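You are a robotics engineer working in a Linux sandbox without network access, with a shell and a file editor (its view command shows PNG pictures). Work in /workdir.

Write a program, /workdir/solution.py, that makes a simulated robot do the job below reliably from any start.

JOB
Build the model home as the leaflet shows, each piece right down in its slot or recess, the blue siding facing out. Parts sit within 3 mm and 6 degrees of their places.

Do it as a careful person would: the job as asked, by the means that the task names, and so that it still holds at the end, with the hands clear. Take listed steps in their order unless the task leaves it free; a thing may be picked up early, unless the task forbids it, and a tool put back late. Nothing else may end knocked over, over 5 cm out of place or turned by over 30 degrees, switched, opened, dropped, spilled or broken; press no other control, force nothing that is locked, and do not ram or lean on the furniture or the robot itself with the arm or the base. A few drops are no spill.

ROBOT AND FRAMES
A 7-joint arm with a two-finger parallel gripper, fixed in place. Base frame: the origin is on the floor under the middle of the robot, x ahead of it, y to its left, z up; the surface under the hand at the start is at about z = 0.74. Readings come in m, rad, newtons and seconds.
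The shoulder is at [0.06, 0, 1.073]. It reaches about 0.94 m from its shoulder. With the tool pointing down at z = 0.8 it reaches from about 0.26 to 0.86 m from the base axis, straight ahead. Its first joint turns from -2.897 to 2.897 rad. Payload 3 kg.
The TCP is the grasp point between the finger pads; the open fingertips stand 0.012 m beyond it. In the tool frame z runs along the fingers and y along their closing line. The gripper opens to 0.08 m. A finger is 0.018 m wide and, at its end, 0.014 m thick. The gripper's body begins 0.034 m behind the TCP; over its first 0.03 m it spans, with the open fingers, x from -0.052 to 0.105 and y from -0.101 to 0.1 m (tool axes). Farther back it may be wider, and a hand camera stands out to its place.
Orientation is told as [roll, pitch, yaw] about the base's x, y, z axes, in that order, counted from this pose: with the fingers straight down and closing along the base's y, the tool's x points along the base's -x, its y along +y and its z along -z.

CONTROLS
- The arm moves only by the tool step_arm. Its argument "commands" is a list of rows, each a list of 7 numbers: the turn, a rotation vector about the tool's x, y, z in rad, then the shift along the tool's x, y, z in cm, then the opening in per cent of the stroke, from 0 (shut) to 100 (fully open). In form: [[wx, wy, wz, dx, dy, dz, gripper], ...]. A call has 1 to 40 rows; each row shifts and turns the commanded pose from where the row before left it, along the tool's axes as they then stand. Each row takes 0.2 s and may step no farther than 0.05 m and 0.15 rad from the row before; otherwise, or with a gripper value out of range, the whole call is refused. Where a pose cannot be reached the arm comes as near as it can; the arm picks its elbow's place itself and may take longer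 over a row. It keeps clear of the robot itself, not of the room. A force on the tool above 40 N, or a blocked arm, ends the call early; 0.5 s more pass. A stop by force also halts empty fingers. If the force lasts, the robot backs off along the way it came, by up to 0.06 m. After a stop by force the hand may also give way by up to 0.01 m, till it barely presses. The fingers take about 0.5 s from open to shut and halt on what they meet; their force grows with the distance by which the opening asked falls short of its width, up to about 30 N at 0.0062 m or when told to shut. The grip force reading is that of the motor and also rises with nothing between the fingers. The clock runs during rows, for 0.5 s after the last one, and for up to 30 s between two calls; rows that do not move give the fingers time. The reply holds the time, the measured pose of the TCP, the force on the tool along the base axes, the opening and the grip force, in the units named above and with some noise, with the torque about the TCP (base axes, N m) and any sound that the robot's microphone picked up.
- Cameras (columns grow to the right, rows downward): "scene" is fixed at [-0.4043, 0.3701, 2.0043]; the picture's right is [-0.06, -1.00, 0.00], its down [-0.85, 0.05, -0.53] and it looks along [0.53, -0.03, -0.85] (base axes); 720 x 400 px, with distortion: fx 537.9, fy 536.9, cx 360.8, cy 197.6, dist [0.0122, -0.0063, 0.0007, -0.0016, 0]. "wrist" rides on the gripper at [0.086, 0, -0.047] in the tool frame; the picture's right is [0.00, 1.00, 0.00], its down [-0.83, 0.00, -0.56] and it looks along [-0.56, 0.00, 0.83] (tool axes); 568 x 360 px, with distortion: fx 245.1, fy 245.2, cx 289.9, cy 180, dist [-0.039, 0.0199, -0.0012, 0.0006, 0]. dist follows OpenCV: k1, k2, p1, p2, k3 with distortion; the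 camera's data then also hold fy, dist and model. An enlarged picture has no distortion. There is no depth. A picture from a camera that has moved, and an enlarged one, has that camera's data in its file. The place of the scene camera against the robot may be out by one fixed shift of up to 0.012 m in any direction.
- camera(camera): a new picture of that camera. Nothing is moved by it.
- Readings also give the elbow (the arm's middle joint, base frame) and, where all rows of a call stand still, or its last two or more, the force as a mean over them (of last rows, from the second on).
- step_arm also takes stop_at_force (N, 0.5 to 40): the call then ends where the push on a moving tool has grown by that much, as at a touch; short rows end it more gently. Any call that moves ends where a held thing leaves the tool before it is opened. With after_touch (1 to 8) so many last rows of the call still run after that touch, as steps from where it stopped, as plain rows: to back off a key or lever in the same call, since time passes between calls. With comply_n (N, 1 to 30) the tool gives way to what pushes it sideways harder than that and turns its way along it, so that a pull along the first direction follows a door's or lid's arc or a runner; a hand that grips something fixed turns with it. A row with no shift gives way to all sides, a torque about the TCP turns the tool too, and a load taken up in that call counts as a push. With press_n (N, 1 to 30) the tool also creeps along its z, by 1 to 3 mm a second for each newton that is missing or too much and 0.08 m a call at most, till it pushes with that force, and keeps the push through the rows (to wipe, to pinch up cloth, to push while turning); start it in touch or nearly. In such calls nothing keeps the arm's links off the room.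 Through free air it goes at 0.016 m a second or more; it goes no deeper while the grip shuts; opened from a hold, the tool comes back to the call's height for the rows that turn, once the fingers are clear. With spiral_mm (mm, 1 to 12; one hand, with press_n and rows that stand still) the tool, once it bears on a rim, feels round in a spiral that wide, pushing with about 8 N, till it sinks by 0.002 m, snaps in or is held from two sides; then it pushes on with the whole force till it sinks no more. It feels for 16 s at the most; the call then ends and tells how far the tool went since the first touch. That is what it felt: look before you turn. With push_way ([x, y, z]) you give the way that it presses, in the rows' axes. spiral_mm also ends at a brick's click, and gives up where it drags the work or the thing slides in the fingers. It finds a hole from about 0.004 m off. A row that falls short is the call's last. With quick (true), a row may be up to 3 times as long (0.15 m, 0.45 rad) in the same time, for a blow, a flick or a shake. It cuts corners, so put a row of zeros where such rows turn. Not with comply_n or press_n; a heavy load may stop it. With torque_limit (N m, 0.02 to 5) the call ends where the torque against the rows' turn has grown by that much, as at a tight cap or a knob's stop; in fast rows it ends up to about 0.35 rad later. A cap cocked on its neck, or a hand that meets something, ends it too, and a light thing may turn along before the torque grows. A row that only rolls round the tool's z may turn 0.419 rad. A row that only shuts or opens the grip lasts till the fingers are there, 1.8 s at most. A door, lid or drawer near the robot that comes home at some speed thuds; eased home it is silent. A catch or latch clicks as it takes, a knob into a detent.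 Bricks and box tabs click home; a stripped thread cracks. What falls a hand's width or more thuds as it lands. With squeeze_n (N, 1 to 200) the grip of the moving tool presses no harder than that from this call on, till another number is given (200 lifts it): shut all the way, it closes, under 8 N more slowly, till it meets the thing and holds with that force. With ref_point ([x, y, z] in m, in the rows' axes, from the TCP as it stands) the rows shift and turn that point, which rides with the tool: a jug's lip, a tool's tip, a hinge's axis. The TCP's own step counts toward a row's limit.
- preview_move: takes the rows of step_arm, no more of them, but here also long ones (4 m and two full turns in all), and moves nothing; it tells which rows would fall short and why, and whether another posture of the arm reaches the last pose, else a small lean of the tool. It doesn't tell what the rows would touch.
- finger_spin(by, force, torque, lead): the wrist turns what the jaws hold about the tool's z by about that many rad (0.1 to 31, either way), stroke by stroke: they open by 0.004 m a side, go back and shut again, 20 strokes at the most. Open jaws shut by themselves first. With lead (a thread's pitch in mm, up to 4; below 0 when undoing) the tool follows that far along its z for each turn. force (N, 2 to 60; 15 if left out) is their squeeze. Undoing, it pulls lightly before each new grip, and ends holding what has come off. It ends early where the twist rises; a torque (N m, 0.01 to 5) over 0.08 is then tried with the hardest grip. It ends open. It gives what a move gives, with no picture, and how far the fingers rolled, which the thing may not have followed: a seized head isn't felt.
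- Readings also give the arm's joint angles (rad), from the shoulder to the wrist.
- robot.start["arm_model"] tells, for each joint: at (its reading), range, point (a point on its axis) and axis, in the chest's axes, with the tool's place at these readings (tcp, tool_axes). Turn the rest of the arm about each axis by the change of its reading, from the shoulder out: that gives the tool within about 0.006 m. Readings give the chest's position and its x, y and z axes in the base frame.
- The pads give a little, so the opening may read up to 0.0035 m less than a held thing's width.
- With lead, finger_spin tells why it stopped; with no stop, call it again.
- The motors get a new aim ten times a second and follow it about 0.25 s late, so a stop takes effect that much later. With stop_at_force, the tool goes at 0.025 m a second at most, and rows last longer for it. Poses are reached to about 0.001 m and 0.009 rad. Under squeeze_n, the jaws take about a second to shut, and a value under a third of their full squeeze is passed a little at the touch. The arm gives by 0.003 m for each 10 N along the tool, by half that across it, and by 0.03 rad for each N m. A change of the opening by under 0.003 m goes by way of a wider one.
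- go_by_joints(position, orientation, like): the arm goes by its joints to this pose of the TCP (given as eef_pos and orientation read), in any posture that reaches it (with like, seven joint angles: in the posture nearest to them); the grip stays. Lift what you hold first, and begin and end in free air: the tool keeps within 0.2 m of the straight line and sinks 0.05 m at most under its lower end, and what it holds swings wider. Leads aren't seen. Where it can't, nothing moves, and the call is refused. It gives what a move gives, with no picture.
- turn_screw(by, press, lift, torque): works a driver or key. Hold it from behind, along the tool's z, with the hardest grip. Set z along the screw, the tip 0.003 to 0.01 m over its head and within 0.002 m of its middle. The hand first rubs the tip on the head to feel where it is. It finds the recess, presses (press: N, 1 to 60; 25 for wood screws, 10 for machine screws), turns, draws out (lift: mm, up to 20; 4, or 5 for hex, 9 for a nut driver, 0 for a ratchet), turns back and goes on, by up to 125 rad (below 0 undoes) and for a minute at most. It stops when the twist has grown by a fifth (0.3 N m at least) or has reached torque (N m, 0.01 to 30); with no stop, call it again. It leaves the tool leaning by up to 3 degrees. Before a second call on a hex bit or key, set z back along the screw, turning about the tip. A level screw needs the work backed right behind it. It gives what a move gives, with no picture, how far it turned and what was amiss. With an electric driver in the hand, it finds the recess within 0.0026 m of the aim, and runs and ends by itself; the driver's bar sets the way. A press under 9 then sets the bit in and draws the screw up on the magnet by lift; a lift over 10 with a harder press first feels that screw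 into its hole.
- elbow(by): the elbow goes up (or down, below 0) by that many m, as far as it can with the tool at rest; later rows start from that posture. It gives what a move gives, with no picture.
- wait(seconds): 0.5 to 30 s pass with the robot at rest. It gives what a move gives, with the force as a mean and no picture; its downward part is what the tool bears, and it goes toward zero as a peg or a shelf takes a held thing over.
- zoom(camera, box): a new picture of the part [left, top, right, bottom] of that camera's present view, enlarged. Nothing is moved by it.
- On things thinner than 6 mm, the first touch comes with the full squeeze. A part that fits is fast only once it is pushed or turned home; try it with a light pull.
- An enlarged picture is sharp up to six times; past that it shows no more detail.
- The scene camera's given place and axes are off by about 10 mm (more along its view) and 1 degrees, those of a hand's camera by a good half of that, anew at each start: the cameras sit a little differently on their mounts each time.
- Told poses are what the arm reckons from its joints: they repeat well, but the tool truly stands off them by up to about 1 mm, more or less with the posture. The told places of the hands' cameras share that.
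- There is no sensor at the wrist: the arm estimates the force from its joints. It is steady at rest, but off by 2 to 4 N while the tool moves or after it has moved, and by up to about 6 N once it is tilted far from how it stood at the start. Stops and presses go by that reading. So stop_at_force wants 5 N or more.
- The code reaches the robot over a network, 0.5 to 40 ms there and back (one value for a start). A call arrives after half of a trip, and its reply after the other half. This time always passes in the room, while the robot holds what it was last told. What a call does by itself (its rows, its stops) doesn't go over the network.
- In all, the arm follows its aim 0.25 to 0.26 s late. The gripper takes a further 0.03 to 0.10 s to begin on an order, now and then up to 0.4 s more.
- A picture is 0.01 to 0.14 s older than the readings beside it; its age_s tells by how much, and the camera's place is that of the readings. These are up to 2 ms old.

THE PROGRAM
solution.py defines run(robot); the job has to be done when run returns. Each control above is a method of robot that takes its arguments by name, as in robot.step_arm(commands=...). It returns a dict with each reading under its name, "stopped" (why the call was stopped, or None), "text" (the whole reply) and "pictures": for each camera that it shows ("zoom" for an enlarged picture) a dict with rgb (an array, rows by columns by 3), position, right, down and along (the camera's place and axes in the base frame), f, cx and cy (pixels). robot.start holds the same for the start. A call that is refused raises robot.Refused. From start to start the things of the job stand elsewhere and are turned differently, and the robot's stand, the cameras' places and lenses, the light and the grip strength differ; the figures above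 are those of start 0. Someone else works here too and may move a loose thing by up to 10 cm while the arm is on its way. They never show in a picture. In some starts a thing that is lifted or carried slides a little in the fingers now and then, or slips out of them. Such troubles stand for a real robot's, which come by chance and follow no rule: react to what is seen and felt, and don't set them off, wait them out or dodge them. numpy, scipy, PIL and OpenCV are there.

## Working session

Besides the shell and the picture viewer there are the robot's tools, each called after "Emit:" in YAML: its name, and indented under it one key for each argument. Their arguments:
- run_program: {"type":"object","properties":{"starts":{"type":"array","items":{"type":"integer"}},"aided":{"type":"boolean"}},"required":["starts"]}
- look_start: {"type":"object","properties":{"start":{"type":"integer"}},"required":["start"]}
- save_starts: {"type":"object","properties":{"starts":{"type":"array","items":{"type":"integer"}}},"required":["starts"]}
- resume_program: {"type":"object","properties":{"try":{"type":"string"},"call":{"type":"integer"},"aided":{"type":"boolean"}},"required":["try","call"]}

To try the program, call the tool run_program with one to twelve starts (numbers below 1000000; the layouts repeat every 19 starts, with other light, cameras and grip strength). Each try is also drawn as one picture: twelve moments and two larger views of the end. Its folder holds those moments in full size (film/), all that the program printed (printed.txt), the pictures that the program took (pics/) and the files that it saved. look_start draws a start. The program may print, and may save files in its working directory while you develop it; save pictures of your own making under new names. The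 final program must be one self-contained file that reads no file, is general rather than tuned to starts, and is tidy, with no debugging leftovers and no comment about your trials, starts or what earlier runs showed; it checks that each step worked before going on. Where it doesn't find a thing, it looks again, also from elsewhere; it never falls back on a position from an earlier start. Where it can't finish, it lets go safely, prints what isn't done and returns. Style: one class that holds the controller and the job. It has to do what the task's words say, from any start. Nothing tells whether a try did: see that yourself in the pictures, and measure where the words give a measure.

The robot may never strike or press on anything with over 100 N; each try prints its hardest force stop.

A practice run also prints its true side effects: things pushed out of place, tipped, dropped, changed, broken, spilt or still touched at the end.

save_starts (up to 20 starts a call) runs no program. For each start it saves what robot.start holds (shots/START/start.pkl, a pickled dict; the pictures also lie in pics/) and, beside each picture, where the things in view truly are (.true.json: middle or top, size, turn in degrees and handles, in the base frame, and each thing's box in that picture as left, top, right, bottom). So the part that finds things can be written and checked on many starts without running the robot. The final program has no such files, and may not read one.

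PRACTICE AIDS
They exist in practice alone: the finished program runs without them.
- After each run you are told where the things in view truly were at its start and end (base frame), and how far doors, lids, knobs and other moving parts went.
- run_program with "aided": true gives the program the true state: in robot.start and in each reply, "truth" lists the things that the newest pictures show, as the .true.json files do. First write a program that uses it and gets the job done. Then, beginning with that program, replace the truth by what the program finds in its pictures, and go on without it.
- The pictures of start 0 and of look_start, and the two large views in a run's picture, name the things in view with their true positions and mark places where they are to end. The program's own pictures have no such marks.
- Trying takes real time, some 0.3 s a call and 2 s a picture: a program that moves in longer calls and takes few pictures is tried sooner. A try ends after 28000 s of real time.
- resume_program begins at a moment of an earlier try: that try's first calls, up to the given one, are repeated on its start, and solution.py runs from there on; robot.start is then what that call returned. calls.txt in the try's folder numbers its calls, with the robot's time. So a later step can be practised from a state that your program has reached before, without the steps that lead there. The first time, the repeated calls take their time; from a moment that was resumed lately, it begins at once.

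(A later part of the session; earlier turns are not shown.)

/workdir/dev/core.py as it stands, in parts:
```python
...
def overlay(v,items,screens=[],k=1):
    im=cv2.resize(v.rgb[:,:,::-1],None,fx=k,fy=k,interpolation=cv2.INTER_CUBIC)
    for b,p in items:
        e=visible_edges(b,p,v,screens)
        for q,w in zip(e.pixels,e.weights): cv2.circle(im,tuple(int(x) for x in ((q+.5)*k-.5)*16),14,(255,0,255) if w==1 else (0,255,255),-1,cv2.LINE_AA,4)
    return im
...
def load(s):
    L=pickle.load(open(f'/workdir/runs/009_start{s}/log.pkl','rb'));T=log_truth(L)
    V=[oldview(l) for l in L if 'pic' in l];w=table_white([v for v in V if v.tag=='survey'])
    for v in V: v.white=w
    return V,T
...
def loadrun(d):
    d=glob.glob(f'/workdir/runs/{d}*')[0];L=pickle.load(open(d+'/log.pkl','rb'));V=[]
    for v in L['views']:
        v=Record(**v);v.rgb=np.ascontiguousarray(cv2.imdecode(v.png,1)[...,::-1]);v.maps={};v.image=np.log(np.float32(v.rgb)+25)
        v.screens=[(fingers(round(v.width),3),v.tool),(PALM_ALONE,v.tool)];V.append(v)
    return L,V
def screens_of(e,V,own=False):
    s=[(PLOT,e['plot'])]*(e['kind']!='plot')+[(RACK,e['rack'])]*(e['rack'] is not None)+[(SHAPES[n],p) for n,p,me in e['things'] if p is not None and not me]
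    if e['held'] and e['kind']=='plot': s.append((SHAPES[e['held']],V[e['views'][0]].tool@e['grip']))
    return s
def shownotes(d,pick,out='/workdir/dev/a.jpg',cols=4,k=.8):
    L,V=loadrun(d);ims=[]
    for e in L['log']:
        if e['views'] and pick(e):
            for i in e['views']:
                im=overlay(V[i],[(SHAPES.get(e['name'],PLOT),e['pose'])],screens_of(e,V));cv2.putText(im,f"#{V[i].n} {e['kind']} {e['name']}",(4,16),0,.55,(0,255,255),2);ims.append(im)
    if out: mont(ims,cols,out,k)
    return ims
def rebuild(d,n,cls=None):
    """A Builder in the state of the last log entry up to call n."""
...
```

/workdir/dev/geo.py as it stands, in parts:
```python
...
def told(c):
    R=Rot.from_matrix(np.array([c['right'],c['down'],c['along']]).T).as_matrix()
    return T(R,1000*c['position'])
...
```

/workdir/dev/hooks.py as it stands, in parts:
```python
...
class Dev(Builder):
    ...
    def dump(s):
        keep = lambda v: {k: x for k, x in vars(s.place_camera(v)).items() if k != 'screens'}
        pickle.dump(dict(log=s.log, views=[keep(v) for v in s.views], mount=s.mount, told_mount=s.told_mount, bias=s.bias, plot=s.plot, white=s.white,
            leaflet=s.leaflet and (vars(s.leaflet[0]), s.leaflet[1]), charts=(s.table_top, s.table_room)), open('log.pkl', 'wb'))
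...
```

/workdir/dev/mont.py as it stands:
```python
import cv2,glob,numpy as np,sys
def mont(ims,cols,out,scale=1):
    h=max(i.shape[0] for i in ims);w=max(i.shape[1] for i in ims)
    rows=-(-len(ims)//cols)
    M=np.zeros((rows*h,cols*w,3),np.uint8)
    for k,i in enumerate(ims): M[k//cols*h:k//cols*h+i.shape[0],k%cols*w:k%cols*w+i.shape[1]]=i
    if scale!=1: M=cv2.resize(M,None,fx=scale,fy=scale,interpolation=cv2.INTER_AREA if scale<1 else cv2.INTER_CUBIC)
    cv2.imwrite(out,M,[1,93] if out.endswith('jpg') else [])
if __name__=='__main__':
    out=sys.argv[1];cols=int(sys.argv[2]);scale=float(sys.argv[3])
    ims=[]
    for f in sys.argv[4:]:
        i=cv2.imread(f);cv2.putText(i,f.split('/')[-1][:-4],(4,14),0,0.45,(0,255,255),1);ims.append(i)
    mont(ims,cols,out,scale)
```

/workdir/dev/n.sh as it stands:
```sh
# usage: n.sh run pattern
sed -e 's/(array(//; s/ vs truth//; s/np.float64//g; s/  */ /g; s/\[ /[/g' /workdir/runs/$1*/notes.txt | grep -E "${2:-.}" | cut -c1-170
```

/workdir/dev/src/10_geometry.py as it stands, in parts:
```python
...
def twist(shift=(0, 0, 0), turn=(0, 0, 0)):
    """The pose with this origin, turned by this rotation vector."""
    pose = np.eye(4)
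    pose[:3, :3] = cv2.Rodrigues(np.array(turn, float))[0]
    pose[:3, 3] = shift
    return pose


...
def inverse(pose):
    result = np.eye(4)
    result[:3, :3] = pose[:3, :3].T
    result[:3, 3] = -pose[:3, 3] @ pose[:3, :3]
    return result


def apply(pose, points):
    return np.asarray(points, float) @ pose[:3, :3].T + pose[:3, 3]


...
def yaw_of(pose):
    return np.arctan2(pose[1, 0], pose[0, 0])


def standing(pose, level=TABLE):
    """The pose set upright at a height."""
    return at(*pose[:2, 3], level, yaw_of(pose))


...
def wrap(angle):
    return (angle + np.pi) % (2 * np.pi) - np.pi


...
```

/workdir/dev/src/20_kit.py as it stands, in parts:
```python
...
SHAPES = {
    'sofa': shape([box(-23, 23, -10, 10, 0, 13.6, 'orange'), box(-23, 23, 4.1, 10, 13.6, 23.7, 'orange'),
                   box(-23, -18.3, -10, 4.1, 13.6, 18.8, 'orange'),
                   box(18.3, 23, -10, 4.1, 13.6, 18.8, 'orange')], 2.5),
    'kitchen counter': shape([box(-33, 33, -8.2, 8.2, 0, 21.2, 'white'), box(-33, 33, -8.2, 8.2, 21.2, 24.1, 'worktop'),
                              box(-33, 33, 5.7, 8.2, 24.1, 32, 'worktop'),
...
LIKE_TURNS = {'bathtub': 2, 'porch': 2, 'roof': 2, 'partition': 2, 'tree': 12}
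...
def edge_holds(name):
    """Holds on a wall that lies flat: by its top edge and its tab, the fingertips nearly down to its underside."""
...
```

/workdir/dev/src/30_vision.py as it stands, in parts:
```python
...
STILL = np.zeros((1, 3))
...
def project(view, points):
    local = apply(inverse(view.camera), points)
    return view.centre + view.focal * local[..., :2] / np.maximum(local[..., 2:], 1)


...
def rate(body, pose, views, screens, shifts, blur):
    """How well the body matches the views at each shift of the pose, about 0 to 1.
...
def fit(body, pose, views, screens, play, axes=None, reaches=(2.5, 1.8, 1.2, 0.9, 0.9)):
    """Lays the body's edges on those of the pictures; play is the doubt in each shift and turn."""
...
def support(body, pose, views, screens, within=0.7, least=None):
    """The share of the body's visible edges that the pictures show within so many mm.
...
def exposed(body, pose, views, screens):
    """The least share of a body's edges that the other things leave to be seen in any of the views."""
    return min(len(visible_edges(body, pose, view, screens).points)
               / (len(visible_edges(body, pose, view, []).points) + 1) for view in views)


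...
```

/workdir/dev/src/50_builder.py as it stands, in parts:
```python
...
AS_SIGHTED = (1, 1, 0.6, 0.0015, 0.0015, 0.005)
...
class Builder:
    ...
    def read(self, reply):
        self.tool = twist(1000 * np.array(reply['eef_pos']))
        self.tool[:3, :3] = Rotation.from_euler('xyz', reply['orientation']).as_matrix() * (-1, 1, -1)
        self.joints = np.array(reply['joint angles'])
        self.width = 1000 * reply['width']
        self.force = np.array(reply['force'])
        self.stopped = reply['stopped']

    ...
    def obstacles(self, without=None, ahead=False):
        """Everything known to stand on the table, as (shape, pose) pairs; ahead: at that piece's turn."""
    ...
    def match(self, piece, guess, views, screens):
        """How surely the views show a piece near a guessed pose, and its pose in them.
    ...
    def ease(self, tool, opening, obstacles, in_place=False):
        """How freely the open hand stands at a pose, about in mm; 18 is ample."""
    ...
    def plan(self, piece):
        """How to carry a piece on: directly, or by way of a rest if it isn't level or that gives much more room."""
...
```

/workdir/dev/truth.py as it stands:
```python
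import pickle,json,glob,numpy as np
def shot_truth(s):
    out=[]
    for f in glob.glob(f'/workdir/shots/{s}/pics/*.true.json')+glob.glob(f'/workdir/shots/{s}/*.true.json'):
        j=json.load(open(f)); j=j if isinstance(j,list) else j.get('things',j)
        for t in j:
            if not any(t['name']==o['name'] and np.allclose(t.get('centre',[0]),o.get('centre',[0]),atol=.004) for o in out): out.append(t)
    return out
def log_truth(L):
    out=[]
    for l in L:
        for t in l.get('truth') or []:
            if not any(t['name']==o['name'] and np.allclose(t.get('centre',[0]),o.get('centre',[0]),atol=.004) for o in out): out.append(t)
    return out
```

```bash
cd /workdir; export OMP_NUM_THREADS=1; python3 dev/verify.py 023; sh dev/n.sh 023_start163 'examine|>>>|pick|real' | sed 's/ tilt 0.0$//; s/ yaw.*//' | head -75
```

```text
023_start163 worst [0.9 0.5 1.  0. ] []
023_start169 worst [1.7 0.5 0.  0. ] []
023_start172 worst [1.4 0.5 0.  0. ] []
023_start173 worst [1.3 0.5 1.  0. ] []
#38 t75 examine sofa 1.23 1.12 1.50 0.78 0.95 1.07 0.78 0.81 1.49 1.50 [0.4 0.4 1.5]
#41 t83 pick sofa 0.85 merit 20.3 tilt 0.35 side 0 final True [2.2 -0.4 -0.2]
#66 t114 examine sofa 1.95 1.47 [1. 1.1 -0.6]
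#72 t121 examine kitchen counter 1.35 1.03 1.24 0.99 0.28 0.51 0.26 0.22 1.27 1.22 [-0.1 0.5 -0.7]
#79 t135 examine kitchen counter 0.77 0.68 1.10 1.07 0.34 0.29 0.27 0.45 0.93 1.48 [1.2 1.7 2.5]
#83 t145 examine kitchen counter 1.19 0.91 1.34 0.82 0.25 0.98 0.49 0.29 1.25 1.27 [-0.1 0.7 -0.4]
#87 t156 examine kitchen counter 0.75 0.70 0.62 0.25 0.76 0.48 0.62 0.00 0.00 0.00 [-4.4 95.5 32.4]
#93 t169 examine kitchen counter 0.74 0.64 0.70 0.38 0.60 0.67 0.42 0.42 0.00 0.00 [442.6 -295.8 -0.3]
#100 t184 examine kitchen counter 0.85 0.85 0.80 0.79 0.83 0.25 0.09 0.11 0.00 0.00 [-500.4 420.2 1. ]
#125 t217 examine kitchen counter 0.56 0.58 0.04 0.09 0.09 0.08 0.18 0.10 0.57 0.00 [-544.4 448.7 0.1]
#130 t229 examine kitchen counter 0.74 0.95 0.73 0.73 0.58 0.54 0.67 0.48 0.70 0.88 [-485.6 681.5 0.2]
#136 t252 examine kitchen counter 0.74 0.81 0.66 0.57 0.39 0.72 0.52 0.50 0.00 0.00 [22.5 116.9 9.8]
#141 t264 examine kitchen counter 0.00 0.51 0.80 0.62 0.50 0.32 0.41 0.23 0.77 0.77 [-34. 447. 17.4]
#145 t273 pick kitchen counter 0.96 merit 22.6 tilt 0.17 side 0 final True [0.5 1.9 -0. ]
#169 t310 examine kitchen counter 1.59 1.03 0.95 1.62 0.84 0.36 0.37 0.33 1.64 1.58 [0. 0.1 -1.7]
#175 t322 examine bed 1.29 1.00 1.24 0.86 0.77 0.32 0.32 0.45 1.46 1.42 [1.7 -0.8 -0.8]
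#178 t331 pick bed 0.85 merit 23.6 tilt 0.12 side 0? final False [2. -0.4 -0.8]
#198 t363 examine bed 1.58 1.05 1.48 0.76 0.86 1.67 0.76 0.47 1.48 1.58 [-0. 1.5 0.5]
#201 t370 pick bed 0.98 merit 23.6 tilt 0.00 side 0 final True [0.5 2.4 0.1]
#226 t403 examine bed 2.04 1.36 [0.8 0.9 -0.6]
#231 t409 examine bathtub 1.13 1.08 1.08 0.96 0.96 0.70 0.70 1.28 1.28 [-0.4 1.4 3.8]
#237 t421 examine bathtub 1.17 1.05 1.05 1.21 1.24 0.84 0.89 1.26 1.26 [-0.4 1.7 3.7]
#241 t429 examine bathtub 0.34 0.47 0.47 0.50 0.50 0.59 0.59 0.00 0.49 [94.3 -95.1 10.2]
#246 t440 examine bathtub 0.81 0.53 0.53 0.29 0.35 0.35 0.26 0.90 0.90 [257. -593.1 -2.5]
#251 t451 examine bathtub 0.34 0.09 0.09 0.42 0.52 0.09 0.09 0.00 0.43 [94.2 -96.1 10.1]
#276 t486 examine bathtub 0.70 0.61 0.61 0.49 0.49 0.34 0.33 0.85 0.00 [255.6 -597.4 3. ]
#282 t499 examine bathtub 0.54 0.54 0.54 0.32 0.32 0.51 0.51 0.76 0.61 [-527. 54. -2.6]
#286 t524 examine bathtub 0.98 0.75 0.75 0.54 0.71 0.71 0.53 1.12 1.09 [-526.7 53.8 -3. ]
#291 t536 examine bathtub 1.11 1.24 1.24 1.05 1.05 1.02 1.02 1.29 1.36 [-0.6 0.8 2.7]
#296 t547 examine bathtub 0.68 0.61 0.61 0.53 0.53 0.50 0.50 0.85 0.86 [255.8 -594.1 4.7]
#301 t560 pick bathtub 0.70 merit 3.2 tilt 0.50 side 0 final True [-0.5 -0.2 0.7]
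#326 t592 examine bathtub 1.43 1.68 1.68 1.67 1.39 1.39 1.67 1.73 1.65 [0.9 2.3 4.1]
#332 t611 examine partition 1.52 1.43 1.47 [0.2 1.2 -1.2]
#335 t617 pick partition 0.87 merit 24.7 tilt 0.00 side 0 final True [2.8 -0.8 0. ]
#363 t661 examine partition 1.91 [1.6 0.8 1. ]
#368 t668 examine partition 1.50 1.45 1.45 [-0.4 0.6 -1. ]
#371 t673 pick partition 0.99 merit 23.3 tilt 0.00 side 0 final True [-0.4 1.4 0. ]
#397 t712 examine partition 1.50 1.71 1.69 [1. 1.6 3. ]
#402 t719 examine window wall 1.73 1.58 [-0.9 -0.5 -0.1]
#405 t724 pick window wall 0.97 merit 23.1 tilt 0.00 side 0 final True [-1.4 0.1 0. ]
#434 t772 examine window wall 1.77 1.57 [0.1 1.4 -0.7]
#439 t778 examine end wall 1.63 1.44 1.55 1.55 [-0. 1.4 -1. ]
#442 t785 pick end wall 0.80 merit 23.6 tilt 0.00 side 0 final True [-0. 1.6 0. ]
#469 t827 examine end wall 1.80 1.63 [0. 0.9 -0.9]
#475 t835 examine end wall 1.62 1.42 1.53 1.53 [0.1 0.6 -1. ]
#478 t841 pick end wall 0.73 merit 24.6 tilt 0.00 side 0 final True [0.5 1.1 0. ]
#507 t888 examine end wall 1.56 1.72 [1.1 2.4 -1.7]
#511 t893 pick end wall 0.95 merit 23.5 tilt 0.00 side 0? final True [0.7 1.7 -1.7]
#548 t954 examine end wall 1.87 2.02 [1.3 1.7 2. ]
#554 t966 pick end wall 0.70 merit 23.4 tilt 0.00 side 0? final True [0.9 1.3 2. ]
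#581 t1008 examine end wall 1.76 1.41 [1.6 1.3 0.4]
#586 t1014 examine door wall 1.75 1.61 [0.5 0.5 -0.3]
#589 t1019 pick door wall 0.75 merit 19.5 tilt 0.00 side 0 final True [0.3 0.5 0. ]
#618 t1066 examine door wall 1.92 1.78 [1. 1.1 -0.4]
#624 t1075 examine roof 1.70 [0.3 -0.2 -0.1]
#627 t1081 pick roof 0.82 merit 24.5 tilt 0.00 side 0 final True [0.5 -1.8 -0.4]
#651 t1110 examine roof 1.97 [0.9 1.4 0.4]
#656 t1116 examine porch 1.40 1.35 0.92 0.93 0.47 0.46 1.35 1.30 1.45 [0.2 0.3 -0.5]
#659 t1125 pick porch 0.98 merit 9.3 tilt 0.35 side 0 final True [1.3 0.4 0. ]
#687 t1175 examine porch 1.48 1.06 0.75 0.76 0.84 0.84 0.62 1.79 1.79 [0.6 1.1 1.5]
#693 t1187 examine steps 1.46 1.33 1.03 1.41 0.96 1.16 1.28 0.38 1.40 1.40 [1.5 0.4 -1.6]
#698 t1206 pick steps 0.87 merit 4.6 tilt 0.17 side 0 final True [0.6 -2.7 -0. ]
#725 t1256 examine steps 1.83 1.33 [1.1 2.6 -1.7]
#731 t1264 examine tree 1.52 1.49 0.29 0.29 0.25 0.25 0.38 1.40 1.46 [-0.3 0.4 -0.3]
#734 t1274 pick tree 0.98 merit 20.3 tilt 0.35 side 0 final True [-0.9 -1. 0.1]
#761 t1315 examine tree 1.57 1.44 0.67 0.63 0.30 0.68 0.50 1.59 1.48 [-0.5 -0.1 1.2]
#767 t1328 examine tree 1.57 1.48 0.47 0.47 0.21 0.21 0.35 1.45 1.47 [0. -0.1 0.1]
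#771 t1356 pick tree 0.88 merit 5.7 tilt 0.35 side 0 final False [2.3 -2.3 0.1]
#790 t1389 examine tree 1.47 1.41 0.37 0.37 0.40 0.39 0.38 1.41 1.38 [0.3 1.1 -0. ]
#793 t1422 pick tree 0.95 merit 5.8 tilt 0.35 side 0 final True [-0.4 -0.1 0.1]
#818 t1457 examine tree 1.48 1.18 0.45 0.45 0.52 0.51 0.51 1.47 1.44 [1.1 1.7 -0.7]
#820 >>> The model home is built.
real 2570s cpu 354s rss 369 sim 1465s calls 820 pics 270 mount [-0.5 1.9 2.3] [5.4 -8.4 2.8]
```

```bash
cd /workdir; cat > /tmp/t9.py <<'E'
exec(open('/workdir/dev/core.py').read())
import pickle
def marks_of(d):
    L,V=loadrun(d);M=[]
    for e in L['log']:
        if e['kind'] in('examine','pick') and e['truth'] and e['name'] in('sofa','bed','porch','steps','tree','roof','kitchen counter'):
            b=SHAPES[e['name']];T=[t for t in e['truth'] if t['name']=='model '+e['name'] and t['tilt']<1]
            if not T or e['pose'][2,2]<.99: continue
            t=min(T,key=lambda t:np.linalg.norm(1000*np.array(t['centre'])-apply(e['pose'],b.middle)));c=1000*np.array(t['centre'])
            if np.linalg.norm(c-apply(e['pose'],b.middle))>5: continue
            for i in e['views']:
                v=V[i];sc=screens_of(e,V)
                p=fit(b,standing(e['pose'],e['pose'][2,3]),[v],sc,(3,3,.5,.003,.003,.05),reaches=(3,2,1.5,1.2,.9,.9))
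                if support(b,p,[v],sc,.7)>.8:
                    m=apply(p,b.middle);cz=c.copy();cz[2]=round((c[2]-b.middle[2]-740)/2)*2+740+b.middle[2]
                    M.append((v.told,v.focal,(project(v,m)-v.centre)/v.focal,cz,e['name'],e['kind']))
    return L['mount'],M
out={}
for d in sorted(glob.glob('/workdir/runs/02[13]_*'))[int(sys.argv[1])::2]:
    out[d]=marks_of(os.path.basename(d))
pickle.dump(out,open(f'/tmp/marks{sys.argv[1]}.pkl','wb'))
E
export OMP_NUM_THREADS=1; (python3 /tmp/t9.py 0 &  python3 /tmp/t9.py 1; wait); cat > /tmp/t10.py <<'E'
exec(open('/workdir/dev/core.py').read())
D={**pickle.load(open('/tmp/marks0.pkl','rb')),**pickle.load(open('/tmp/marks1.pkl','rb'))}
for d in sorted(D):
    mount,M=D[d]
    def res(x,base=True):
        m=mount@twist(x[:3],x[3:6]/200);r=[]
        for told,f,px,c,*_ in M:
            l=apply(inverse(told@m),c+x[6:9]);r.append((l[:2]/l[2]-px)*l[2])
        return np.ravel(r)
    def solve(free):
        def f(y):
            x=np.zeros(9);x[free]=y;return np.r_[res(x),y*.05]
        s=least_squares(f,np.zeros(len(free)),loss='soft_l1');x=np.zeros(9);x[free]=s.x;return x,np.sqrt((res(x)**2).mean())
    x0,r0=solve([6,7,8]);x1,r1=solve(list(range(9)))
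    print(d[-12:],len(M),'rms %.2f base-only %.2f all %.2f'%(np.sqrt((res(np.zeros(9))**2).mean()),r0,r1),'dmount',x1[:3].round(1),(5*x1[3:6]).round(1),'base',x1[6:].round(1))
E
python3 /tmp/t10.py
```

```text
021_start150 40 rms 0.60 base-only 0.39 all 0.35 dmount [ 0.6 -0.6  0.3] [-0.4 -1.7  1.5] base [-0.  -0.6 -1. ]
021_start151 41 rms 0.48 base-only 0.31 all 0.29 dmount [-0.4  0.9  0.8] [ 4.8  3.1 -4.2] base [-0.4 -0.1 -0.2]
021_start152 39 rms 0.38 base-only 0.37 all 0.35 dmount [-0.3  0.2  1. ] [ 3.   2.4 -6. ] base [ 0.1  0.1 -0.5]
021_start153 42 rms 0.44 base-only 0.42 all 0.41 dmount [ 0.6 -1.2 -0.3] [-4.5 -3.7  8.5] base [ 0.   0.1 -0.6]
021_start154 43 rms 0.48 base-only 0.34 all 0.31 dmount [ 0.6 -0.4 -1.3] [-2.5 -3.2  7.1] base [ 0.4 -0.  -0.5]
021_start155 48 rms 0.41 base-only 0.36 all 0.35 dmount [-0.7 -0.3 -0.9] [-1.7  4.1 -7.1] base [-0.2  0.1 -0.5]
021_start156 38 rms 0.82 base-only 0.61 all 0.44 dmount [-2.2 -0.7  0.9] [ 0.   8.3 -4.2] base [-0.2  0.2 -0.3]
021_start157 46 rms 0.51 base-only 0.41 all 0.35 dmount [ 0.  -1.9 -0.1] [-5.9 -2.3  6.5] base [ 0.  -0.6 -1.2]
021_start158 42 rms 0.55 base-only 0.44 all 0.35 dmount [-0.2  1.  -0.2] [ 1.4 -1.8  2.7] base [-0.1  0.   0.9]
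021_start159 45 rms 0.47 base-only 0.42 all 0.37 dmount [-0.7 -1.3 -0.6] [-5.1  2.   0.9] base [-0.2 -0.  -0.6]
021_start160 38 rms 0.45 base-only 0.34 all 0.33 dmount [-0.5  1.1  1.3] [ 6.3  3.5 -6.8] base [ 0.2 -0.2 -0.7]
021_start161 41 rms 0.56 base-only 0.43 all 0.31 dmount [-1.4 -0.9  0. ] [-3.   5.2 -4.9] base [ 0.1  0.3 -0.3]
023_start163 48 rms 1.17 base-only 1.00 all 0.57 dmount [-1.6  1.2  2. ] [ 6.3  0.4 14.3] base [ 0.8 -0.1  1.3]
023_start169 34 rms 0.51 base-only 0.36 all 0.33 dmount [-0.3 -0.8 -0.4] [-3.4  0.6 -2.8] base [-0.3  0.2 -0.5]
023_start172 40 rms 1.00 base-only 0.81 all 0.44 dmount [-1.  -0.8  0.1] [-0.  -1.9 13.1] base [ 0.8 -0.8 -0.8]
023_start173 44 rms 0.98 base-only 0.41 all 0.34 dmount [-0.2 -0.9  0.5] [-2.6 -0.2 -3.6] base [-1.1  0.3 -0.9]
```

```bash
cd /workdir; for d in runs/01[1-9]_* runs/02*; do if grep -q '^DROP = (' $d/solution.py; then continue; fi; echo $d; done > /tmp/nat.txt; wc -l < /tmp/nat.txt; for d in $(cat /tmp/nat.txt); do n=$(cat $d/printed.txt | grep -E 'slipped|left the tool' | cut -d: -f1 | tr '\n' ','); if [ -n "$n" ]; then echo "${d#runs/} $n => $(tail -1 $d/printed.txt | cut -c1-60)"; fi; done; cat dev/drops.py | head -30
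```

```text
97
015_start72 kitchen counter,steps, => Not in place: kitchen counter
015_start88 porch, => The model home is built.
016_start101 bed, => The model home is built.
017_start107 kitchen counter,end wall, => 
019_start116 end wall,tree, => The model home is built.
019_start120 bed,window wall, => The model home is built.
019_start124 tree,tree, => The model home is built.
019_start129 porch, => Not in place: roof, porch, steps, tree, tree
020_start125 tree, => Not in place: tree, tree
020_start127 end wall, => The model home is built.
020_start132 bed,end wall, => The model home is built.
020_start133 porch, => The model home is built.
020_start138 tree, => The model home is built.
020_start140 partition,tree,tree, => The model home is built.
022_start173 roof,tree, => The model home is built.
import sys,glob,re
for d in sorted(glob.glob(f'/workdir/runs/{sys.argv[1]}*')):
    cur=None;out=[]
    for l in open(d+'/notes.txt'):
        m=re.match(r'#(\d+) t(\d+) DROP (.*) z (\d+) in plot \[(.*)\]',l)
        if m: name=m[3];cur=[f'{d[-3:]} #{m[1]} {name} z{m[4]} @{",".join(str(round(float(x))) for x in m[5].split())}:'];out.append(cur);t0=int(m[2]);continue
        if cur is None: continue
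        m=re.match(r'#(\d+) t(\d+) (\w+) '+name+r' (.*)',l)
        if '>>>' in l and 'dropped by' not in l: cur.append('!'+l.split(': ')[-1].strip()[9:19].replace(' ','_'))
        if 'SKIPPED' in l: cur=None;continue
        if not m: continue
        n,t,kind,rest=m.groups()
        tr=re.search(r'vs truth \[(.*)\] yaw (\S+) tilt (\S+)',rest);err=tr and round(sum(float(x)**2 for x in tr[1].split())**.5)
        if kind=='examine': cur.append('%.1f/%s'%(max(map(float,rest.split(' vs')[0].split())),err)+(f't{tr[3]}' if tr and not any('t' in c[3:] and '/' in c for c in cur[1:]) else ''))
        if kind=='grasp': cur.append(f'G#{n}({rest.split()[0]})')
        if kind=='inspect': cur.append(f'OK{int(t)-t0}s');cur=None
    for c in out:
        c=[x for i,x in enumerate(c) if i<2 or x not in c[i-2:i]]
        print(' '.join(c)[:230])
```

```bash
cd /workdir; for d in 017_start107 019_start116 019_start120 020_start127 020_start132 020_start140; do echo "== $d"; sed -e 's/(array(//; s/ vs truth//; s/np.float64//g; s/  */ /g; s/\[ /[/g' runs/$d/notes.txt | grep -E -B3 -A3 '>>> .*(wall|partition).*(slipped|left the tool)' | cut -c1-150; done
```

```text
== 017_start107
#371 t563 grasp end wall 5.5
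#372 t563 held end wall 1.00 [0.3 -0.1 1.4] yaw 0.5 tilt 0 by [-0.5 0.2 1.3] [-4. -3. 1.]
 #375 go_by_joints ['force: [0.3, -1.2, 3.3]', 'width: 0.0', 'stopped: the held thing left the tool; the commanded pose is now the measured one']
#375 >>> end wall: the arm was stopped on its way (the held thing left the tool; the commanded pose is now the measured one)
#380 t577 examine end wall 0.24 0.36 0.13 0.37 [17.5 5.9 14. ] yaw 132.5 tilt 90
#386 t586 examine end wall 1.22 1.16 1.59 1.33 [48.2 -37.9 7.9] yaw 30.8 tilt 90
#390 t592 examine end wall 1.62 1.51 1.33 1.63 [48.4 -37.7 13.3] yaw 31.0 tilt 90
== 019_start116
#310 t475 grasp end wall 5.4 z 0.3
#311 t475 held end wall 0.99 [1.5 -0.1 1.2] yaw -0.2 tilt 0 by [-0.9 0.2 1. ] [1. -13. -2.]
 #314 go_by_joints ['force: [0.7, -0.7, 1.4]', 'width: 0.0', 'stopped: the held thing left the tool; the commanded pose is now the measured one']
#314 >>> end wall: the arm was stopped on its way (the held thing left the tool; the commanded pose is now the measured one)
#320 t490 examine end wall 1.09 1.09 1.04 0.73 -0.05 -0.05 0.00 1.04 1.71 1.71 0.00 1.71 0.00 [-0. -0.5 -0.6] yaw -0.6 tilt 0
#323 t502 pick end wall 0.99 merit 23.3 tilt 0.00 side 0 final True [-0.4 -0.8 -0. ] yaw -0.6 tilt 0
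#326 t506 grasp end wall 5.4 z 0.3
== 019_start120
#271 t404 grasp window wall 5.6 z 0.0
#272 t404 held window wall 0.98 [-1.5 -0.4 0.1] yaw 0.2 tilt 0 by [0. 0.5 0.2] [-2. 6. -4.]
 #274 step_arm ['force: [-1.5, 0.7, 0.9]', 'width: 0.0', 'stopped in row 5: the held thing left the tool; the commanded pose is now the measured one']
#274 >>> window wall: the arm was stopped on its way (stopped in row 5: the held thing left the tool; the commanded pose is now the measured one)
#279 t414 examine window wall 0.97 0.89 0.63 0.92 0.58 0.74 0.74 0.53 1.61 1.63 1.63 0.00 0.95 [-1.7 -0.3 -0.2] yaw -0.4 tilt 0
#282 t430 pick window wall 0.65 merit 21.9 tilt 0.00 side 0 final True [-2.9 1. -0. ] yaw -0.5 tilt 0
#285 t434 grasp window wall 5.9 z -0.1
== 020_start127
#284 t411 grasp end wall 5.4 z -0.1
#285 t411 held end wall 0.99 [-0. -0.6 0.4] yaw -0.4 tilt 0 by [-0.4 -0.1 0.5] [-4. -1. -1.]
 #287 step_arm ['force: [0.9, 1.3, -0.5]', 'width: 0.0', 'stopped in row 4: the held thing left the tool; the commanded pose is now the measured one']
#287 >>> end wall: the arm was stopped on its way (stopped in row 4: the held thing left the tool; the commanded pose is now the measured one)
#292 t420 examine end wall 0.96 0.97 0.91 0.65 0.90 -0.05 0.92 -0.05 1.72 1.55 1.72 1.55 1.72 [-0.2 -0.2 0.3] yaw -0.3 tilt 0
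#295 t433 pick end wall 0.99 merit 24.5 tilt 0.00 side 0 final True [-0. -0.3 0. ] yaw -0.3 tilt 0
#298 t437 grasp end wall 5.4 z 0.1
== 020_start132
#318 t464 grasp end wall 5.5 z 0.1
#319 t464 held end wall 1.00 [0.7 -0.1 0.7] yaw -0.5 tilt 0 by [-0.5 0.1 1. ] [-0. -5. -2.]
 #322 go_by_joints ['force: [-0.7, -0.5, -0.6]', 'width: 0.0', 'stopped: the held thing left the tool; the commanded pose is now the measured one']
#322 >>> end wall: the arm was stopped on its way (the held thing left the tool; the commanded pose is now the measured one)
#327 t478 examine end wall 0.39 0.41 1.71 0.68 1.06 1.56 0.69 0.57 0.00 1.49 0.00 0.00 1.13 [0.4 0.7 0.4] yaw 0.4 tilt 0
#331 t490 examine end wall 1.75 1.58 [0.8 0.6 0.5] yaw 0.2 tilt 0
#335 t498 pick end wall 0.99 merit 24.1 tilt 0.00 side 0? final True [0.8 0.2 0.5] yaw 0.1 tilt 0
== 020_start140
#183 t274 grasp partition 5.5 z 0.3
#184 t274 held partition 0.98 [-0.8 0.1 1.1] yaw -0.6 tilt 0 by [-0.5 0.2 0.9] [-1. -4. -5.]
 #186 step_arm ['force: [-1.1, 1.3, -1.0]', 'width: 0.0', 'stopped in row 5: the held thing left the tool; the commanded pose is now the measured one'
#186 >>> partition: the arm was stopped on its way (stopped in row 5: the held thing left the tool; the commanded pose is now the measured one)
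#191 t284 examine partition 1.36 1.30 0.98 -0.05 -0.05 0.69 0.69 1.75 1.76 1.81 1.75 0.00 [-1.5 0.1 -0.8] yaw -0.3 tilt 0
#194 t294 pick partition 1.00 merit 24.8 tilt 0.00 side 0 final True [-0.7 -0.1 0. ] yaw -0.3 tilt 0
#197 t298 grasp partition 5.5 z -0.0
```

```bash
cd /workdir; for d in runs/01[6-9]_* runs/02*; do if grep -q '^DROP = (' $d/solution.py; then echo -n "${d#runs/} "; fi; done; echo; for b in 018 019 020; do python3 dev/drops.py $b | grep -E 'wall|partition'; done | cut -c1-200; ls dev/cases.py; cat dev/cases.py | head -30
```

```text
018_start108 018_start109 018_start110 018_start111 018_start112 018_start113 018_start114 018_start115 
108 #237 partition z101 @78,196: 0.9/114t0 1.6/160 !no_way_to_ 0.9/151 0.9/289 1.0/292 0.8/290 1.0/282 0.9/284 0.5/104 0.9/251 1.2/237 1.0/289 1.1/427 1.1/302 !no_way_to_ 1.2/237 1.1/237 1.0/217 1.1/2
108 #630 end wall z109 @-83,175: 1.7/81t69 1.6/79 !no_way_to_ 1.8/79 1.7/77 1.7/78 !all_could_
109 #531 end wall z107 @263,-86: 1.3/152t90 1.2/135 1.6/1 !no_way_to_ 1.7/1 1.6/1 1.7/1 1.8/1 1.7/1 1.7/0 !all_could_
110 #246 window wall z108 @-12,88: 1.5/1t0 OK10s
111 #385 partition z96 @36,-209: 1.2/114t0 1.6/79 !no_way_to_ 0.9/79 0.6/223 0.8/220 0.6/161 0.8/131 0.9/200 1.0/202 0.7/324 0.6/312 0.9/331 0.9/196 1.0/220 !tion_was_n
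111 #521 window wall z120 @-9,63: 1.0/8t12 1.4/4 1.2/32 1.6/2 G#548(5.4) 2.1/1 OK170s
112 #490 partition z95 @-271,-46: 1.7/1t0 !no_way_to_ 1.7/1 1.7/2 !tion_could
113 #275 window wall z120 @-60,77: 1.1/59t90 0.9/19 1.1/1 1.4/1 1.2/246 1.5/257 1.2/247 0.9/270 1.2/261 1.0/258 0.9/265 1.0/58 0.9/69 1.4/1 0.9/906 1.2/857 !no_way_to_ !by_the_hoo
113 #401 end wall z108 @-143,20: 1.6/1t0 OK8s
113 #454 end wall z120 @113,33: 1.2/204t180 1.3/197 1.4/204 1.0/191 1.4/308 1.4/305 !no_way_to_ 1.5/300 1.5/316 1.6/318 !no_way_to_ 1.4/313 0.9/352 0.7/254 0.6/287 0.6/197 0.9/365 1.2/697 1.4/700 0.9/
114 #415 end wall z108 @-143,21: 1.4/0t0 OK7s
114 #472 end wall z108 @258,-62: 0.9/346t90 1.1/401 0.6/380 1.2/418 0.8/398 0.9/360 1.2/112 1.1/117 1.2/116 1.3/317 1.1/361 0.8/214 1.1/86 1.3/75 1.1/76 !no_way_to_ 1.2/116 0.8/208 0.8/192 0.9/143 0.7
114 #741 door wall z120 @42,-41: 1.4/1t19 1.4/155 1.5/156 !no_way_to_ 1.5/158 1.5/159 1.5/158 1.4/158 1.4/162 1.5/164 !no_way_to_ 1.5/166 1.5/155 1.5/154 !wall_could
115 #294 window wall z120 @-16,88: 1.3/6t5 1.5/158 0.7/159 1.3/2 1.1/2 1.3/5 0.9/241 0.8/268 0.9/253 0.9/252 1.0/257 0.8/382 0.8/275 1.0/251 0.9/275 0.8/618 1.3/120 1.3/29 0.9/566 OK485s
115 #453 end wall z108 @-143,21: 1.4/1t90 1.4/1 !no_way_to_ 1.4/10 1.4/1 0.9/176 0.6/49 0.6/72 0.7/136 0.7/275 1.0/73 1.1/68 0.8/145 1.1/17 1.1/302 1.0/178 !no_way_to_ 1.4/1 !all_could_
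dev/cases.py
import re
def drop_cases(batch,walls=True):
    out=[]
    for d in sorted(glob.glob(f'/workdir/runs/{batch}*')):
        for l in open(d+'/notes.txt'):
            m=re.match(r'#(\d+) t(\d+) DROP (.*) z (\d+)',l)
            if m and (m[3] in WALLS)==walls: out.append((os.path.basename(d),int(m[1]),m[3]))
    return out
```

```bash
cd /workdir; cat > /tmp/t11.py <<'E'
exec(open('/workdir/dev/core.py').read())
import time
ims=[]
for d,n,name in (('018_start109',545,'end wall'),('018_start113',300,'window wall'),('018_start115',460,'end wall'),('018_start112',496,'partition'),('018_start108',640,'end wall')):
    L,V=loadrun(d);es=[e for e in L['log'] if e['kind']=='examine' and e['name']==name and n-12<=e['n']<=n+14]
    def off(e):
        T=[t for t in e['truth'] if t['name']=='model '+name];return min([np.linalg.norm(1000*np.array(t['centre'])-apply(e['pose'],SHAPES[name].middle)) for t in T] or [999])
    e=min(es,key=off);B,_,_=rebuild(d,e['n']);p=B.pieces[e['step']];p.pose=e['pose'];p.racked=False
    t=time.time();plan=B.plan(p);obs=B.obstacles(p)
    ways=[h for h in edge_holds(name) if B.ease(p.pose@h.pose,h.opening,obs)>2.5]
    print(d,e['n'],name,'off %.1f'%off(e),apply(p.pose,p.body.middle),'up',p.pose[2,:3],'free holds',len(ways),'merit',plan.merit,'%.0fs'%(time.time()-t),flush=True)
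    ims.append(overlay(V[e['views'][0]],[(p.body,e['pose'])]))
mont(ims,3,'/workdir/dev/a.jpg',.8)
E
export OMP_NUM_THREADS=1; python3 /tmp/t11.py
```

```text
018_start109 553 end wall off 0.6 [365.93 668.73 760.54] up [-0. -1. -0.] free holds 0 merit -inf 2s
018_start113 300 window wall off 1.3 [824.01 -40.23 742.83] up [ 0.  1. -0.] free holds 0 merit -inf 1s
018_start115 460 end wall off 0.7 [278.52 624.39 743.38] up [-0.  1.  0.] free holds 0 merit -inf 1s
018_start112 497 partition off 1.0 [124.67 518.19 790.89] up [-0. -0.  1.] free holds 0 merit -inf 2s
018_start108 653 end wall off 76.7 [183.04 485.99 776.47] up [-0.02 -0.2   0.98] free holds 0 merit -inf 1s
```

View /workdir/dev/a.jpg

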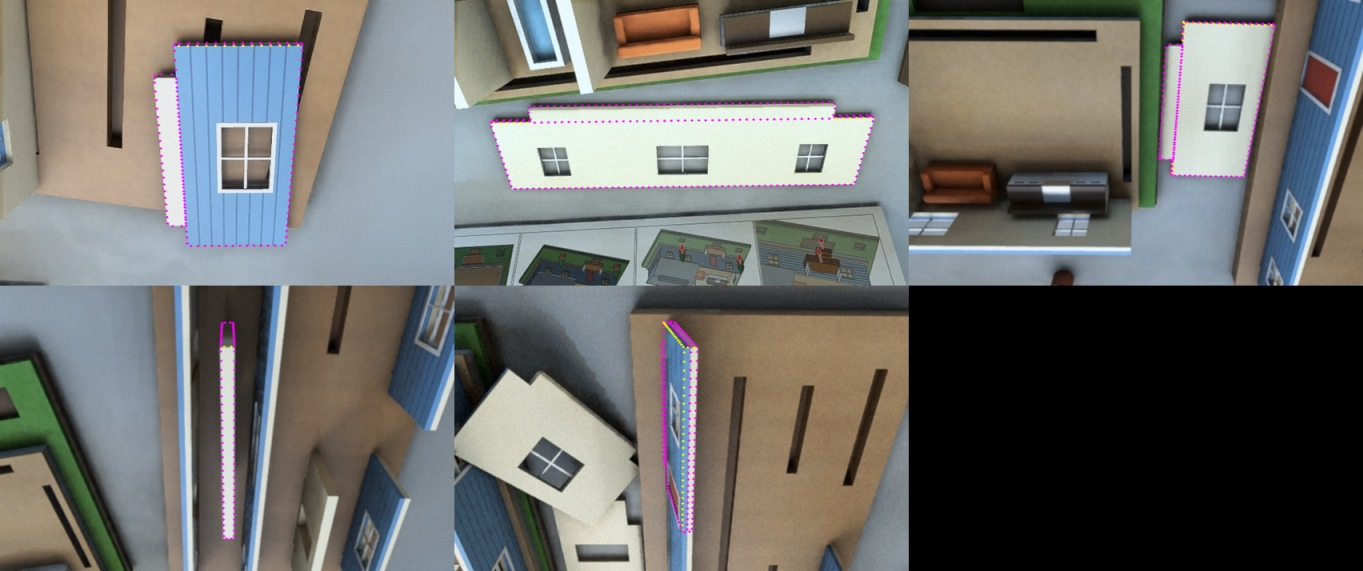

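```bash
cd /workdir; cat > /tmp/t12.py <<'E'
exec(open('/workdir/dev/core.py').read())
old_like=likeness
def new_like(body,pose,views,screens):
    seen=[(fit(body,pose,[v],screens,AS_SIGHTED,reaches=(1.5,0.9)),[v]) for v in views]
    return np.mean([rate(body,p,v,screens,STILL,.7)[0] for p,v in seen])+min(support(body,p,v,screens,.9) for p,v in seen)
rec=[]
def likeness(body,pose,views,screens):
    a=old_like(body,pose,views,screens);rec.append((pose,a,new_like(body,pose,views,screens),min(1,exposed(body,pose,views,screens)/.4)));return a
CLEAR=9
out=[]
runs=['023_start163','023_start172','021_start156','020_start130','020_start145','020_start128','023_start169','020_start140'][int(sys.argv[1])::2]
for d in runs:
    L,V=loadrun(d)
    B=None
    for e in L['log']:
        if e['kind']!='examine' or not e['truth']: continue
        if e['name']=='roof': continue
        B,_,_=rebuild(d,e['n']);p=B.pieces[e['step']];vs=[V[i] for i in e['views']];del rec[:]
        B.match(p,e['pose'],vs,B.obstacles(p))
        T=[t for t in e['truth'] if t['name']=='model '+e['name']]
        rows=[]
        for pose,a,b,x in rec:
            ok=False
            for t in T:
                like=LIKE_TURNS.get(p.name,1)
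                near=np.linalg.norm(1000*np.array(t['centre'])-apply(pose,p.body.middle))<6
                tilt=np.degrees(np.arccos(np.clip(pose[2,2],-1,1)))
                good=abs(tilt-t['tilt'])<12 and (t['tilt']>5 or p.name=='tree' or abs(wrap(like*(yaw_of(pose)-np.radians(t['yaw']))))<.2*like)
                ok|=near and good
            rows.append((ok,a*x,b*x,pose[2,2]))
        out.append((d,e['n'],e['name'],rows))
        for v in vs: v.maps={}
    pickle.dump(out,open(f'/tmp/like{sys.argv[1]}.pkl','wb'))
E
export OMP_NUM_THREADS=1; (timeout 1500 python3 /tmp/t12.py 0 > /tmp/o0.txt 2>&1 &  timeout 1500 python3 /tmp/t12.py 1 > /tmp/o1.txt 2>&1; wait); cat /tmp/o0.txt /tmp/o1.txt
```

```text
Still running in the background as job /tmp/bash_jobs.1000/b56df674c9de (pid 3669).
```

```bash
cd /workdir; cat /tmp/bash_jobs.1000/b56df674c9de/stdout; cat > /tmp/t13.py <<'E'
import pickle,numpy as np
np.set_printoptions(precision=2,suppress=True,linewidth=200)
D=pickle.load(open('/tmp/like0.pkl','rb'))+pickle.load(open('/tmp/like1.pkl','rb'))
for k,lab in((1,'old'),(2,'new')):
    tr=np.array([max(r[k] for r in rows if r[0]) for *_,rows in D if any(r[0] for r in rows)])
    fa=np.array([max(r[k] for r in rows) for *_,rows in D if rows and not any(r[0] for r in rows)])
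    mg=np.array([max(r[k] for r in rows if r[0])-max(r[k] for r in rows if not r[0]) for *_,rows in D if any(r[0] for r in rows) and not all(r[0] for r in rows)])
    print(lab,len(tr),'true',np.percentile(tr,[0,2,5,10,25,50]),len(fa),'false',np.percentile(fa,[50,75,90,95,100]),'margin',np.percentile(mg,[0,2,5,10,25,50]))
for d,n,name,rows in D:
    t=[r for r in rows if r[0]];f=[r for r in rows if not r[0]]
    a,b=(max([r[k] for r in t] or [0]) for k in(1,2));c,e=(max([r[k] for r in f] or [0]) for k in(1,2))
    if (t and (b<1.5 or a<1.42 or b-e<0)) or (not t and e>1.1): print(d[-3:],n,name,'true %.2f>%.2f wrong %.2f>%.2f'%(a,b,c,e))
E
python3 /tmp/t13.py
```

```text
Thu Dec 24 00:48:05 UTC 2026
old 230 true [0.   1.36 1.46 1.49 1.57 1.67] 51 false [0.93 1.07 1.2  1.22 1.65] margin [-0.37  0.01  0.06  0.12  0.18  0.33]
new 230 true [0.   1.44 1.51 1.57 1.63 1.73] 51 false [0.89 1.05 1.12 1.21 1.58] margin [-0.27 -0.05  0.05  0.09  0.19  0.39]
163 72 kitchen counter true 1.38>1.52 wrong 1.03>1.05
163 83 kitchen counter true 1.37>1.61 wrong 1.03>1.07
163 169 kitchen counter true 1.47>1.47 wrong 1.17>1.17
163 231 bathtub true 1.43>1.52 wrong 1.10>1.57
163 237 bathtub true 1.35>1.37 wrong 1.31>1.62
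163 286 bathtub true 0.00>0.00 wrong 1.21>1.22
163 291 bathtub true 1.45>1.56 wrong 1.27>1.62
163 326 bathtub true 1.56>1.61 wrong 1.68>1.70
163 507 end wall true 1.48>1.49 wrong 1.36>1.26
163 693 steps true 1.48>1.48 wrong 1.41>1.42
163 818 tree true 1.29>1.47 wrong 0.71>0.71
169 272 window wall true 1.10>1.10 wrong 0.81>0.79
169 282 window wall true 0.00>0.00 wrong 1.20>1.21
169 310 window wall true 0.00>0.00 wrong 1.21>1.19
169 400 end wall true 1.47>1.47 wrong 1.30>1.30
169 438 door wall true 1.29>1.30 wrong 1.23>1.24
172 101 kitchen counter true 1.49>1.48 wrong 1.17>1.21
172 115 bed true 0.00>0.00 wrong 1.35>1.23
172 155 bathtub true 1.51>1.66 wrong 1.27>1.68
172 611 tree true 1.37>1.40 wrong 0.99>0.99
130 411 bathtub true 0.00>0.00 wrong 1.22>1.12
128 233 bathtub true 0.00>0.00 wrong 1.65>1.58
140 140 bathtub true 1.61>1.64 wrong 1.63>1.64
140 639 tree true 0.00>0.00 wrong 0.37>0.27
140 732 tree true 1.42>1.65 wrong 1.04>1.05
```

```bash
cd /workdir; export OMP_NUM_THREADS=1; sh dev/n.sh 023_start169 '(examine|pick) (window|door) wall' | sed 's/ tilt 0.0$//; s/ yaw.*//'; python3 - <<'E'
exec(open('/workdir/dev/core.py').read())
shownotes('023_start169',lambda e:e['kind']=='examine' and e['n'] in(272,282,438),cols=3,k=.85)
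E
```

```text
#239 t371 examine window wall 1.47 1.33 1.34 1.38 [-0.9 -0.9 -0. ]
#242 t376 pick window wall 0.72 merit 22.9 tilt 0.00 side 0 final True [-0.9 -0.8 0. ]
#272 t424 examine window wall 1.36 1.01 1.27 1.27 [-0.5 1. 0. ]
#278 t434 examine window wall 0.36 0.32 0.64 0.60 [-44.3 61.7 2.1]
#282 t442 examine window wall 0.27 0.48 0.55 0.68 [-9.4 18.5 2.2]
#306 t473 examine window wall 0.45 0.31 0.68 0.82 [-41.9 65.1 3.9]
#310 t480 examine window wall 0.41 0.28 0.00 0.89 [-4.2 26.4 11.3]
#314 t486 examine window wall 0.00 0.00 0.00 0.00 [166.1 203.9 -18. ]
#318 t517 examine window wall 0.63 0.57 0.81 0.69 [-45.6 50.3 10.3]
#322 t525 examine window wall 0.00 0.66 0.00 0.00 [3.6 16.9 -24.3]
#327 t533 examine window wall 0.70 0.58 0.69 0.71 [-507.8 333.5 -52.2]
#406 t651 examine door wall 1.44 1.29 1.39 1.47 [-1.2 -0.2 -0.4]
#409 t656 pick door wall 0.67 merit 23.6 tilt 0.00 side 0 final True [-0.8 -0.8 0. ]
#438 t702 examine door wall 1.42 1.23 1.46 1.46 [0. 0.1 1.6]
```

View /workdir/dev/a.jpg

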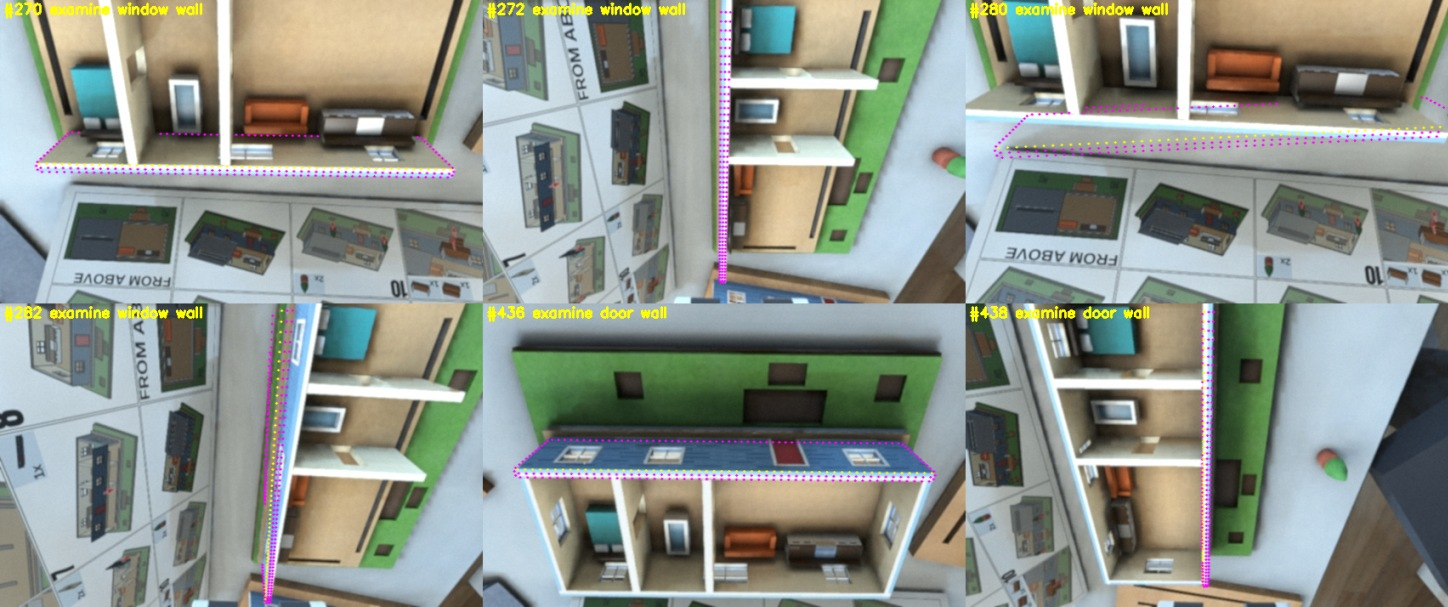

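```bash
cd /workdir; export OMP_NUM_THREADS=1; sh dev/n.sh 023_start169 '^#(2[4-7][0-9]|32[89]|33[0-2]) ' | cut -c1-140; echo; sh dev/n.sh 023_start172 'end wall' | grep -E 'examine|pick|>>>' | cut -c1-140;  sh dev/n.sh 023_start163 '^#(50[0-9]|51[01]|54[4-9]|55[0-4]) ' | cut -c1-140
```

```text
#242 t376 pick window wall 0.72 merit 22.9 tilt 0.00 side 0 final True [-0.9 -0.8 0. ] yaw 0.1 tilt 0
#245 t380 grasp window wall 5.6 z -0.0
#246 t380 held window wall 0.80 [-0.9 -0.8 1.1] yaw 0.3 tilt 0 by [0. -0.2 1.1] [2. 8. 2.]
#252 t389 held window wall 0.95 [0.5 0.2 4.2] yaw 0.2 tilt 0 by [0. -0.7 3.8] [-4. 18. 1.]
#253 t389 plot plot 0.72 0.64 [-1.1 0.6 -0. ] yaw 0.0 tilt 0 moved [-0.8 0. -0. ] [0. -0. -1.]
#256 t394 held window wall 0.97 [0.4 -0.4 3.5] yaw 0.1 tilt 0 by [0. 0.2 3.5] [-1. 14. -1.]
#257 t394 plot plot 0.72 0.64 [-1. 0.6 -0.2] yaw 0.1 tilt 0 moved [0.1 -0. -0.2] [-0. -1. 0.]
#259 t400 down window wall 0.5 True off [-0. -6.7 10.5] [2. -0. 1.]
#259 t400 gauge window wall 0.5
#261 t402 entry window wall (0, 0) off [-0.5 -0.3 17.8] [0. 51. 1.]
#263 t407 end window wall True [2.5 0.3 -1.4] off [0.6 -0.3 10.4] [-0. 52. -1.]
#265 t414 down window wall -0.3 True off [-2.1 -0.8 -0.3] [-3. -0. 1.]
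#272 t424 examine window wall 1.36 1.01 1.27 1.27 [-0.5 1. 0. ] yaw -0.1 tilt 0
#278 t434 examine window wall 0.36 0.32 0.64 0.60 [-44.3 61.7 2.1] yaw 0.5 tilt 0
#328 t533 inspect window wall lift 0.2 shift 0.9 tilt 0.1 off [0.3 0.9 0. ] [-2. 1. -2.]

#322 t553 examine end wall 1.76 1.59 [0.3 0. -0.6] yaw -0.7 tilt 0
#325 t559 pick end wall 0.51 merit 23.6 tilt 0.00 side 0 final True [0.1 1. 0. ] yaw -0.6 tilt 0
#352 t600 examine end wall 1.86 1.77 [0.1 0.1 -0.7] yaw -0.3 tilt 0
#357 t608 examine end wall 1.75 1.56 [0.2 0. 0.4] yaw -0.6 tilt 0
#360 t613 pick end wall 0.47 merit 21.9 tilt 0.17 side 0 final True [-0.1 1.2 0. ] yaw -0.6 tilt 0
#360 >>> end wall: it has moved
#365 t622 examine end wall 1.77 1.58 [0.5 0.6 -0.1] yaw -0.6 tilt 0
#368 t628 pick end wall 0.93 merit 21.8 tilt 0.17 side 0 final True [0.8 1.2 0. ] yaw -0.6 tilt 0
#395 t669 examine end wall 1.85 1.20 [1.6 0.4 2.1] yaw -0.4 tilt 0
#507 t888 examine end wall 1.56 1.72 [1.1 2.4 -1.7] yaw -179.9 tilt 0
#508 t888 plot plot 0.38 0.61 [1.9 0.7 0.6] yaw -0.3 tilt 0 moved [-0.6 2. 0.6] [-0. 0. -3.]
#508 t888 inspect end wall lift -1.7 shift 2.5 tilt 0.1 off [-2. 1.5 -1.7] [0. 1. -3136.]
#511 t893 pick end wall 0.95 merit 23.5 tilt 0.00 side 0? final True [0.7 1.7 -1.7] yaw 179.9 tilt 0
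#548 t954 examine end wall 1.87 2.02 [1.3 1.7 2. ] yaw -0.2 tilt 0
#549 t954 plot plot 0.36 0.59 [1.7 0.7 0.3] yaw -0.3 tilt 0 moved [-1. 2.2 0.3] [0. 0. -3.]
#549 t954 inspect end wall lift 2.1 shift 1.7 tilt 0.2 off [-1.2 1.2 2. ] [-4. 1. -3140.]
#554 t966 pick end wall 0.70 merit 23.4 tilt 0.00 side 0? final True [0.9 1.3 2. ] yaw -0.1 tilt 0
```

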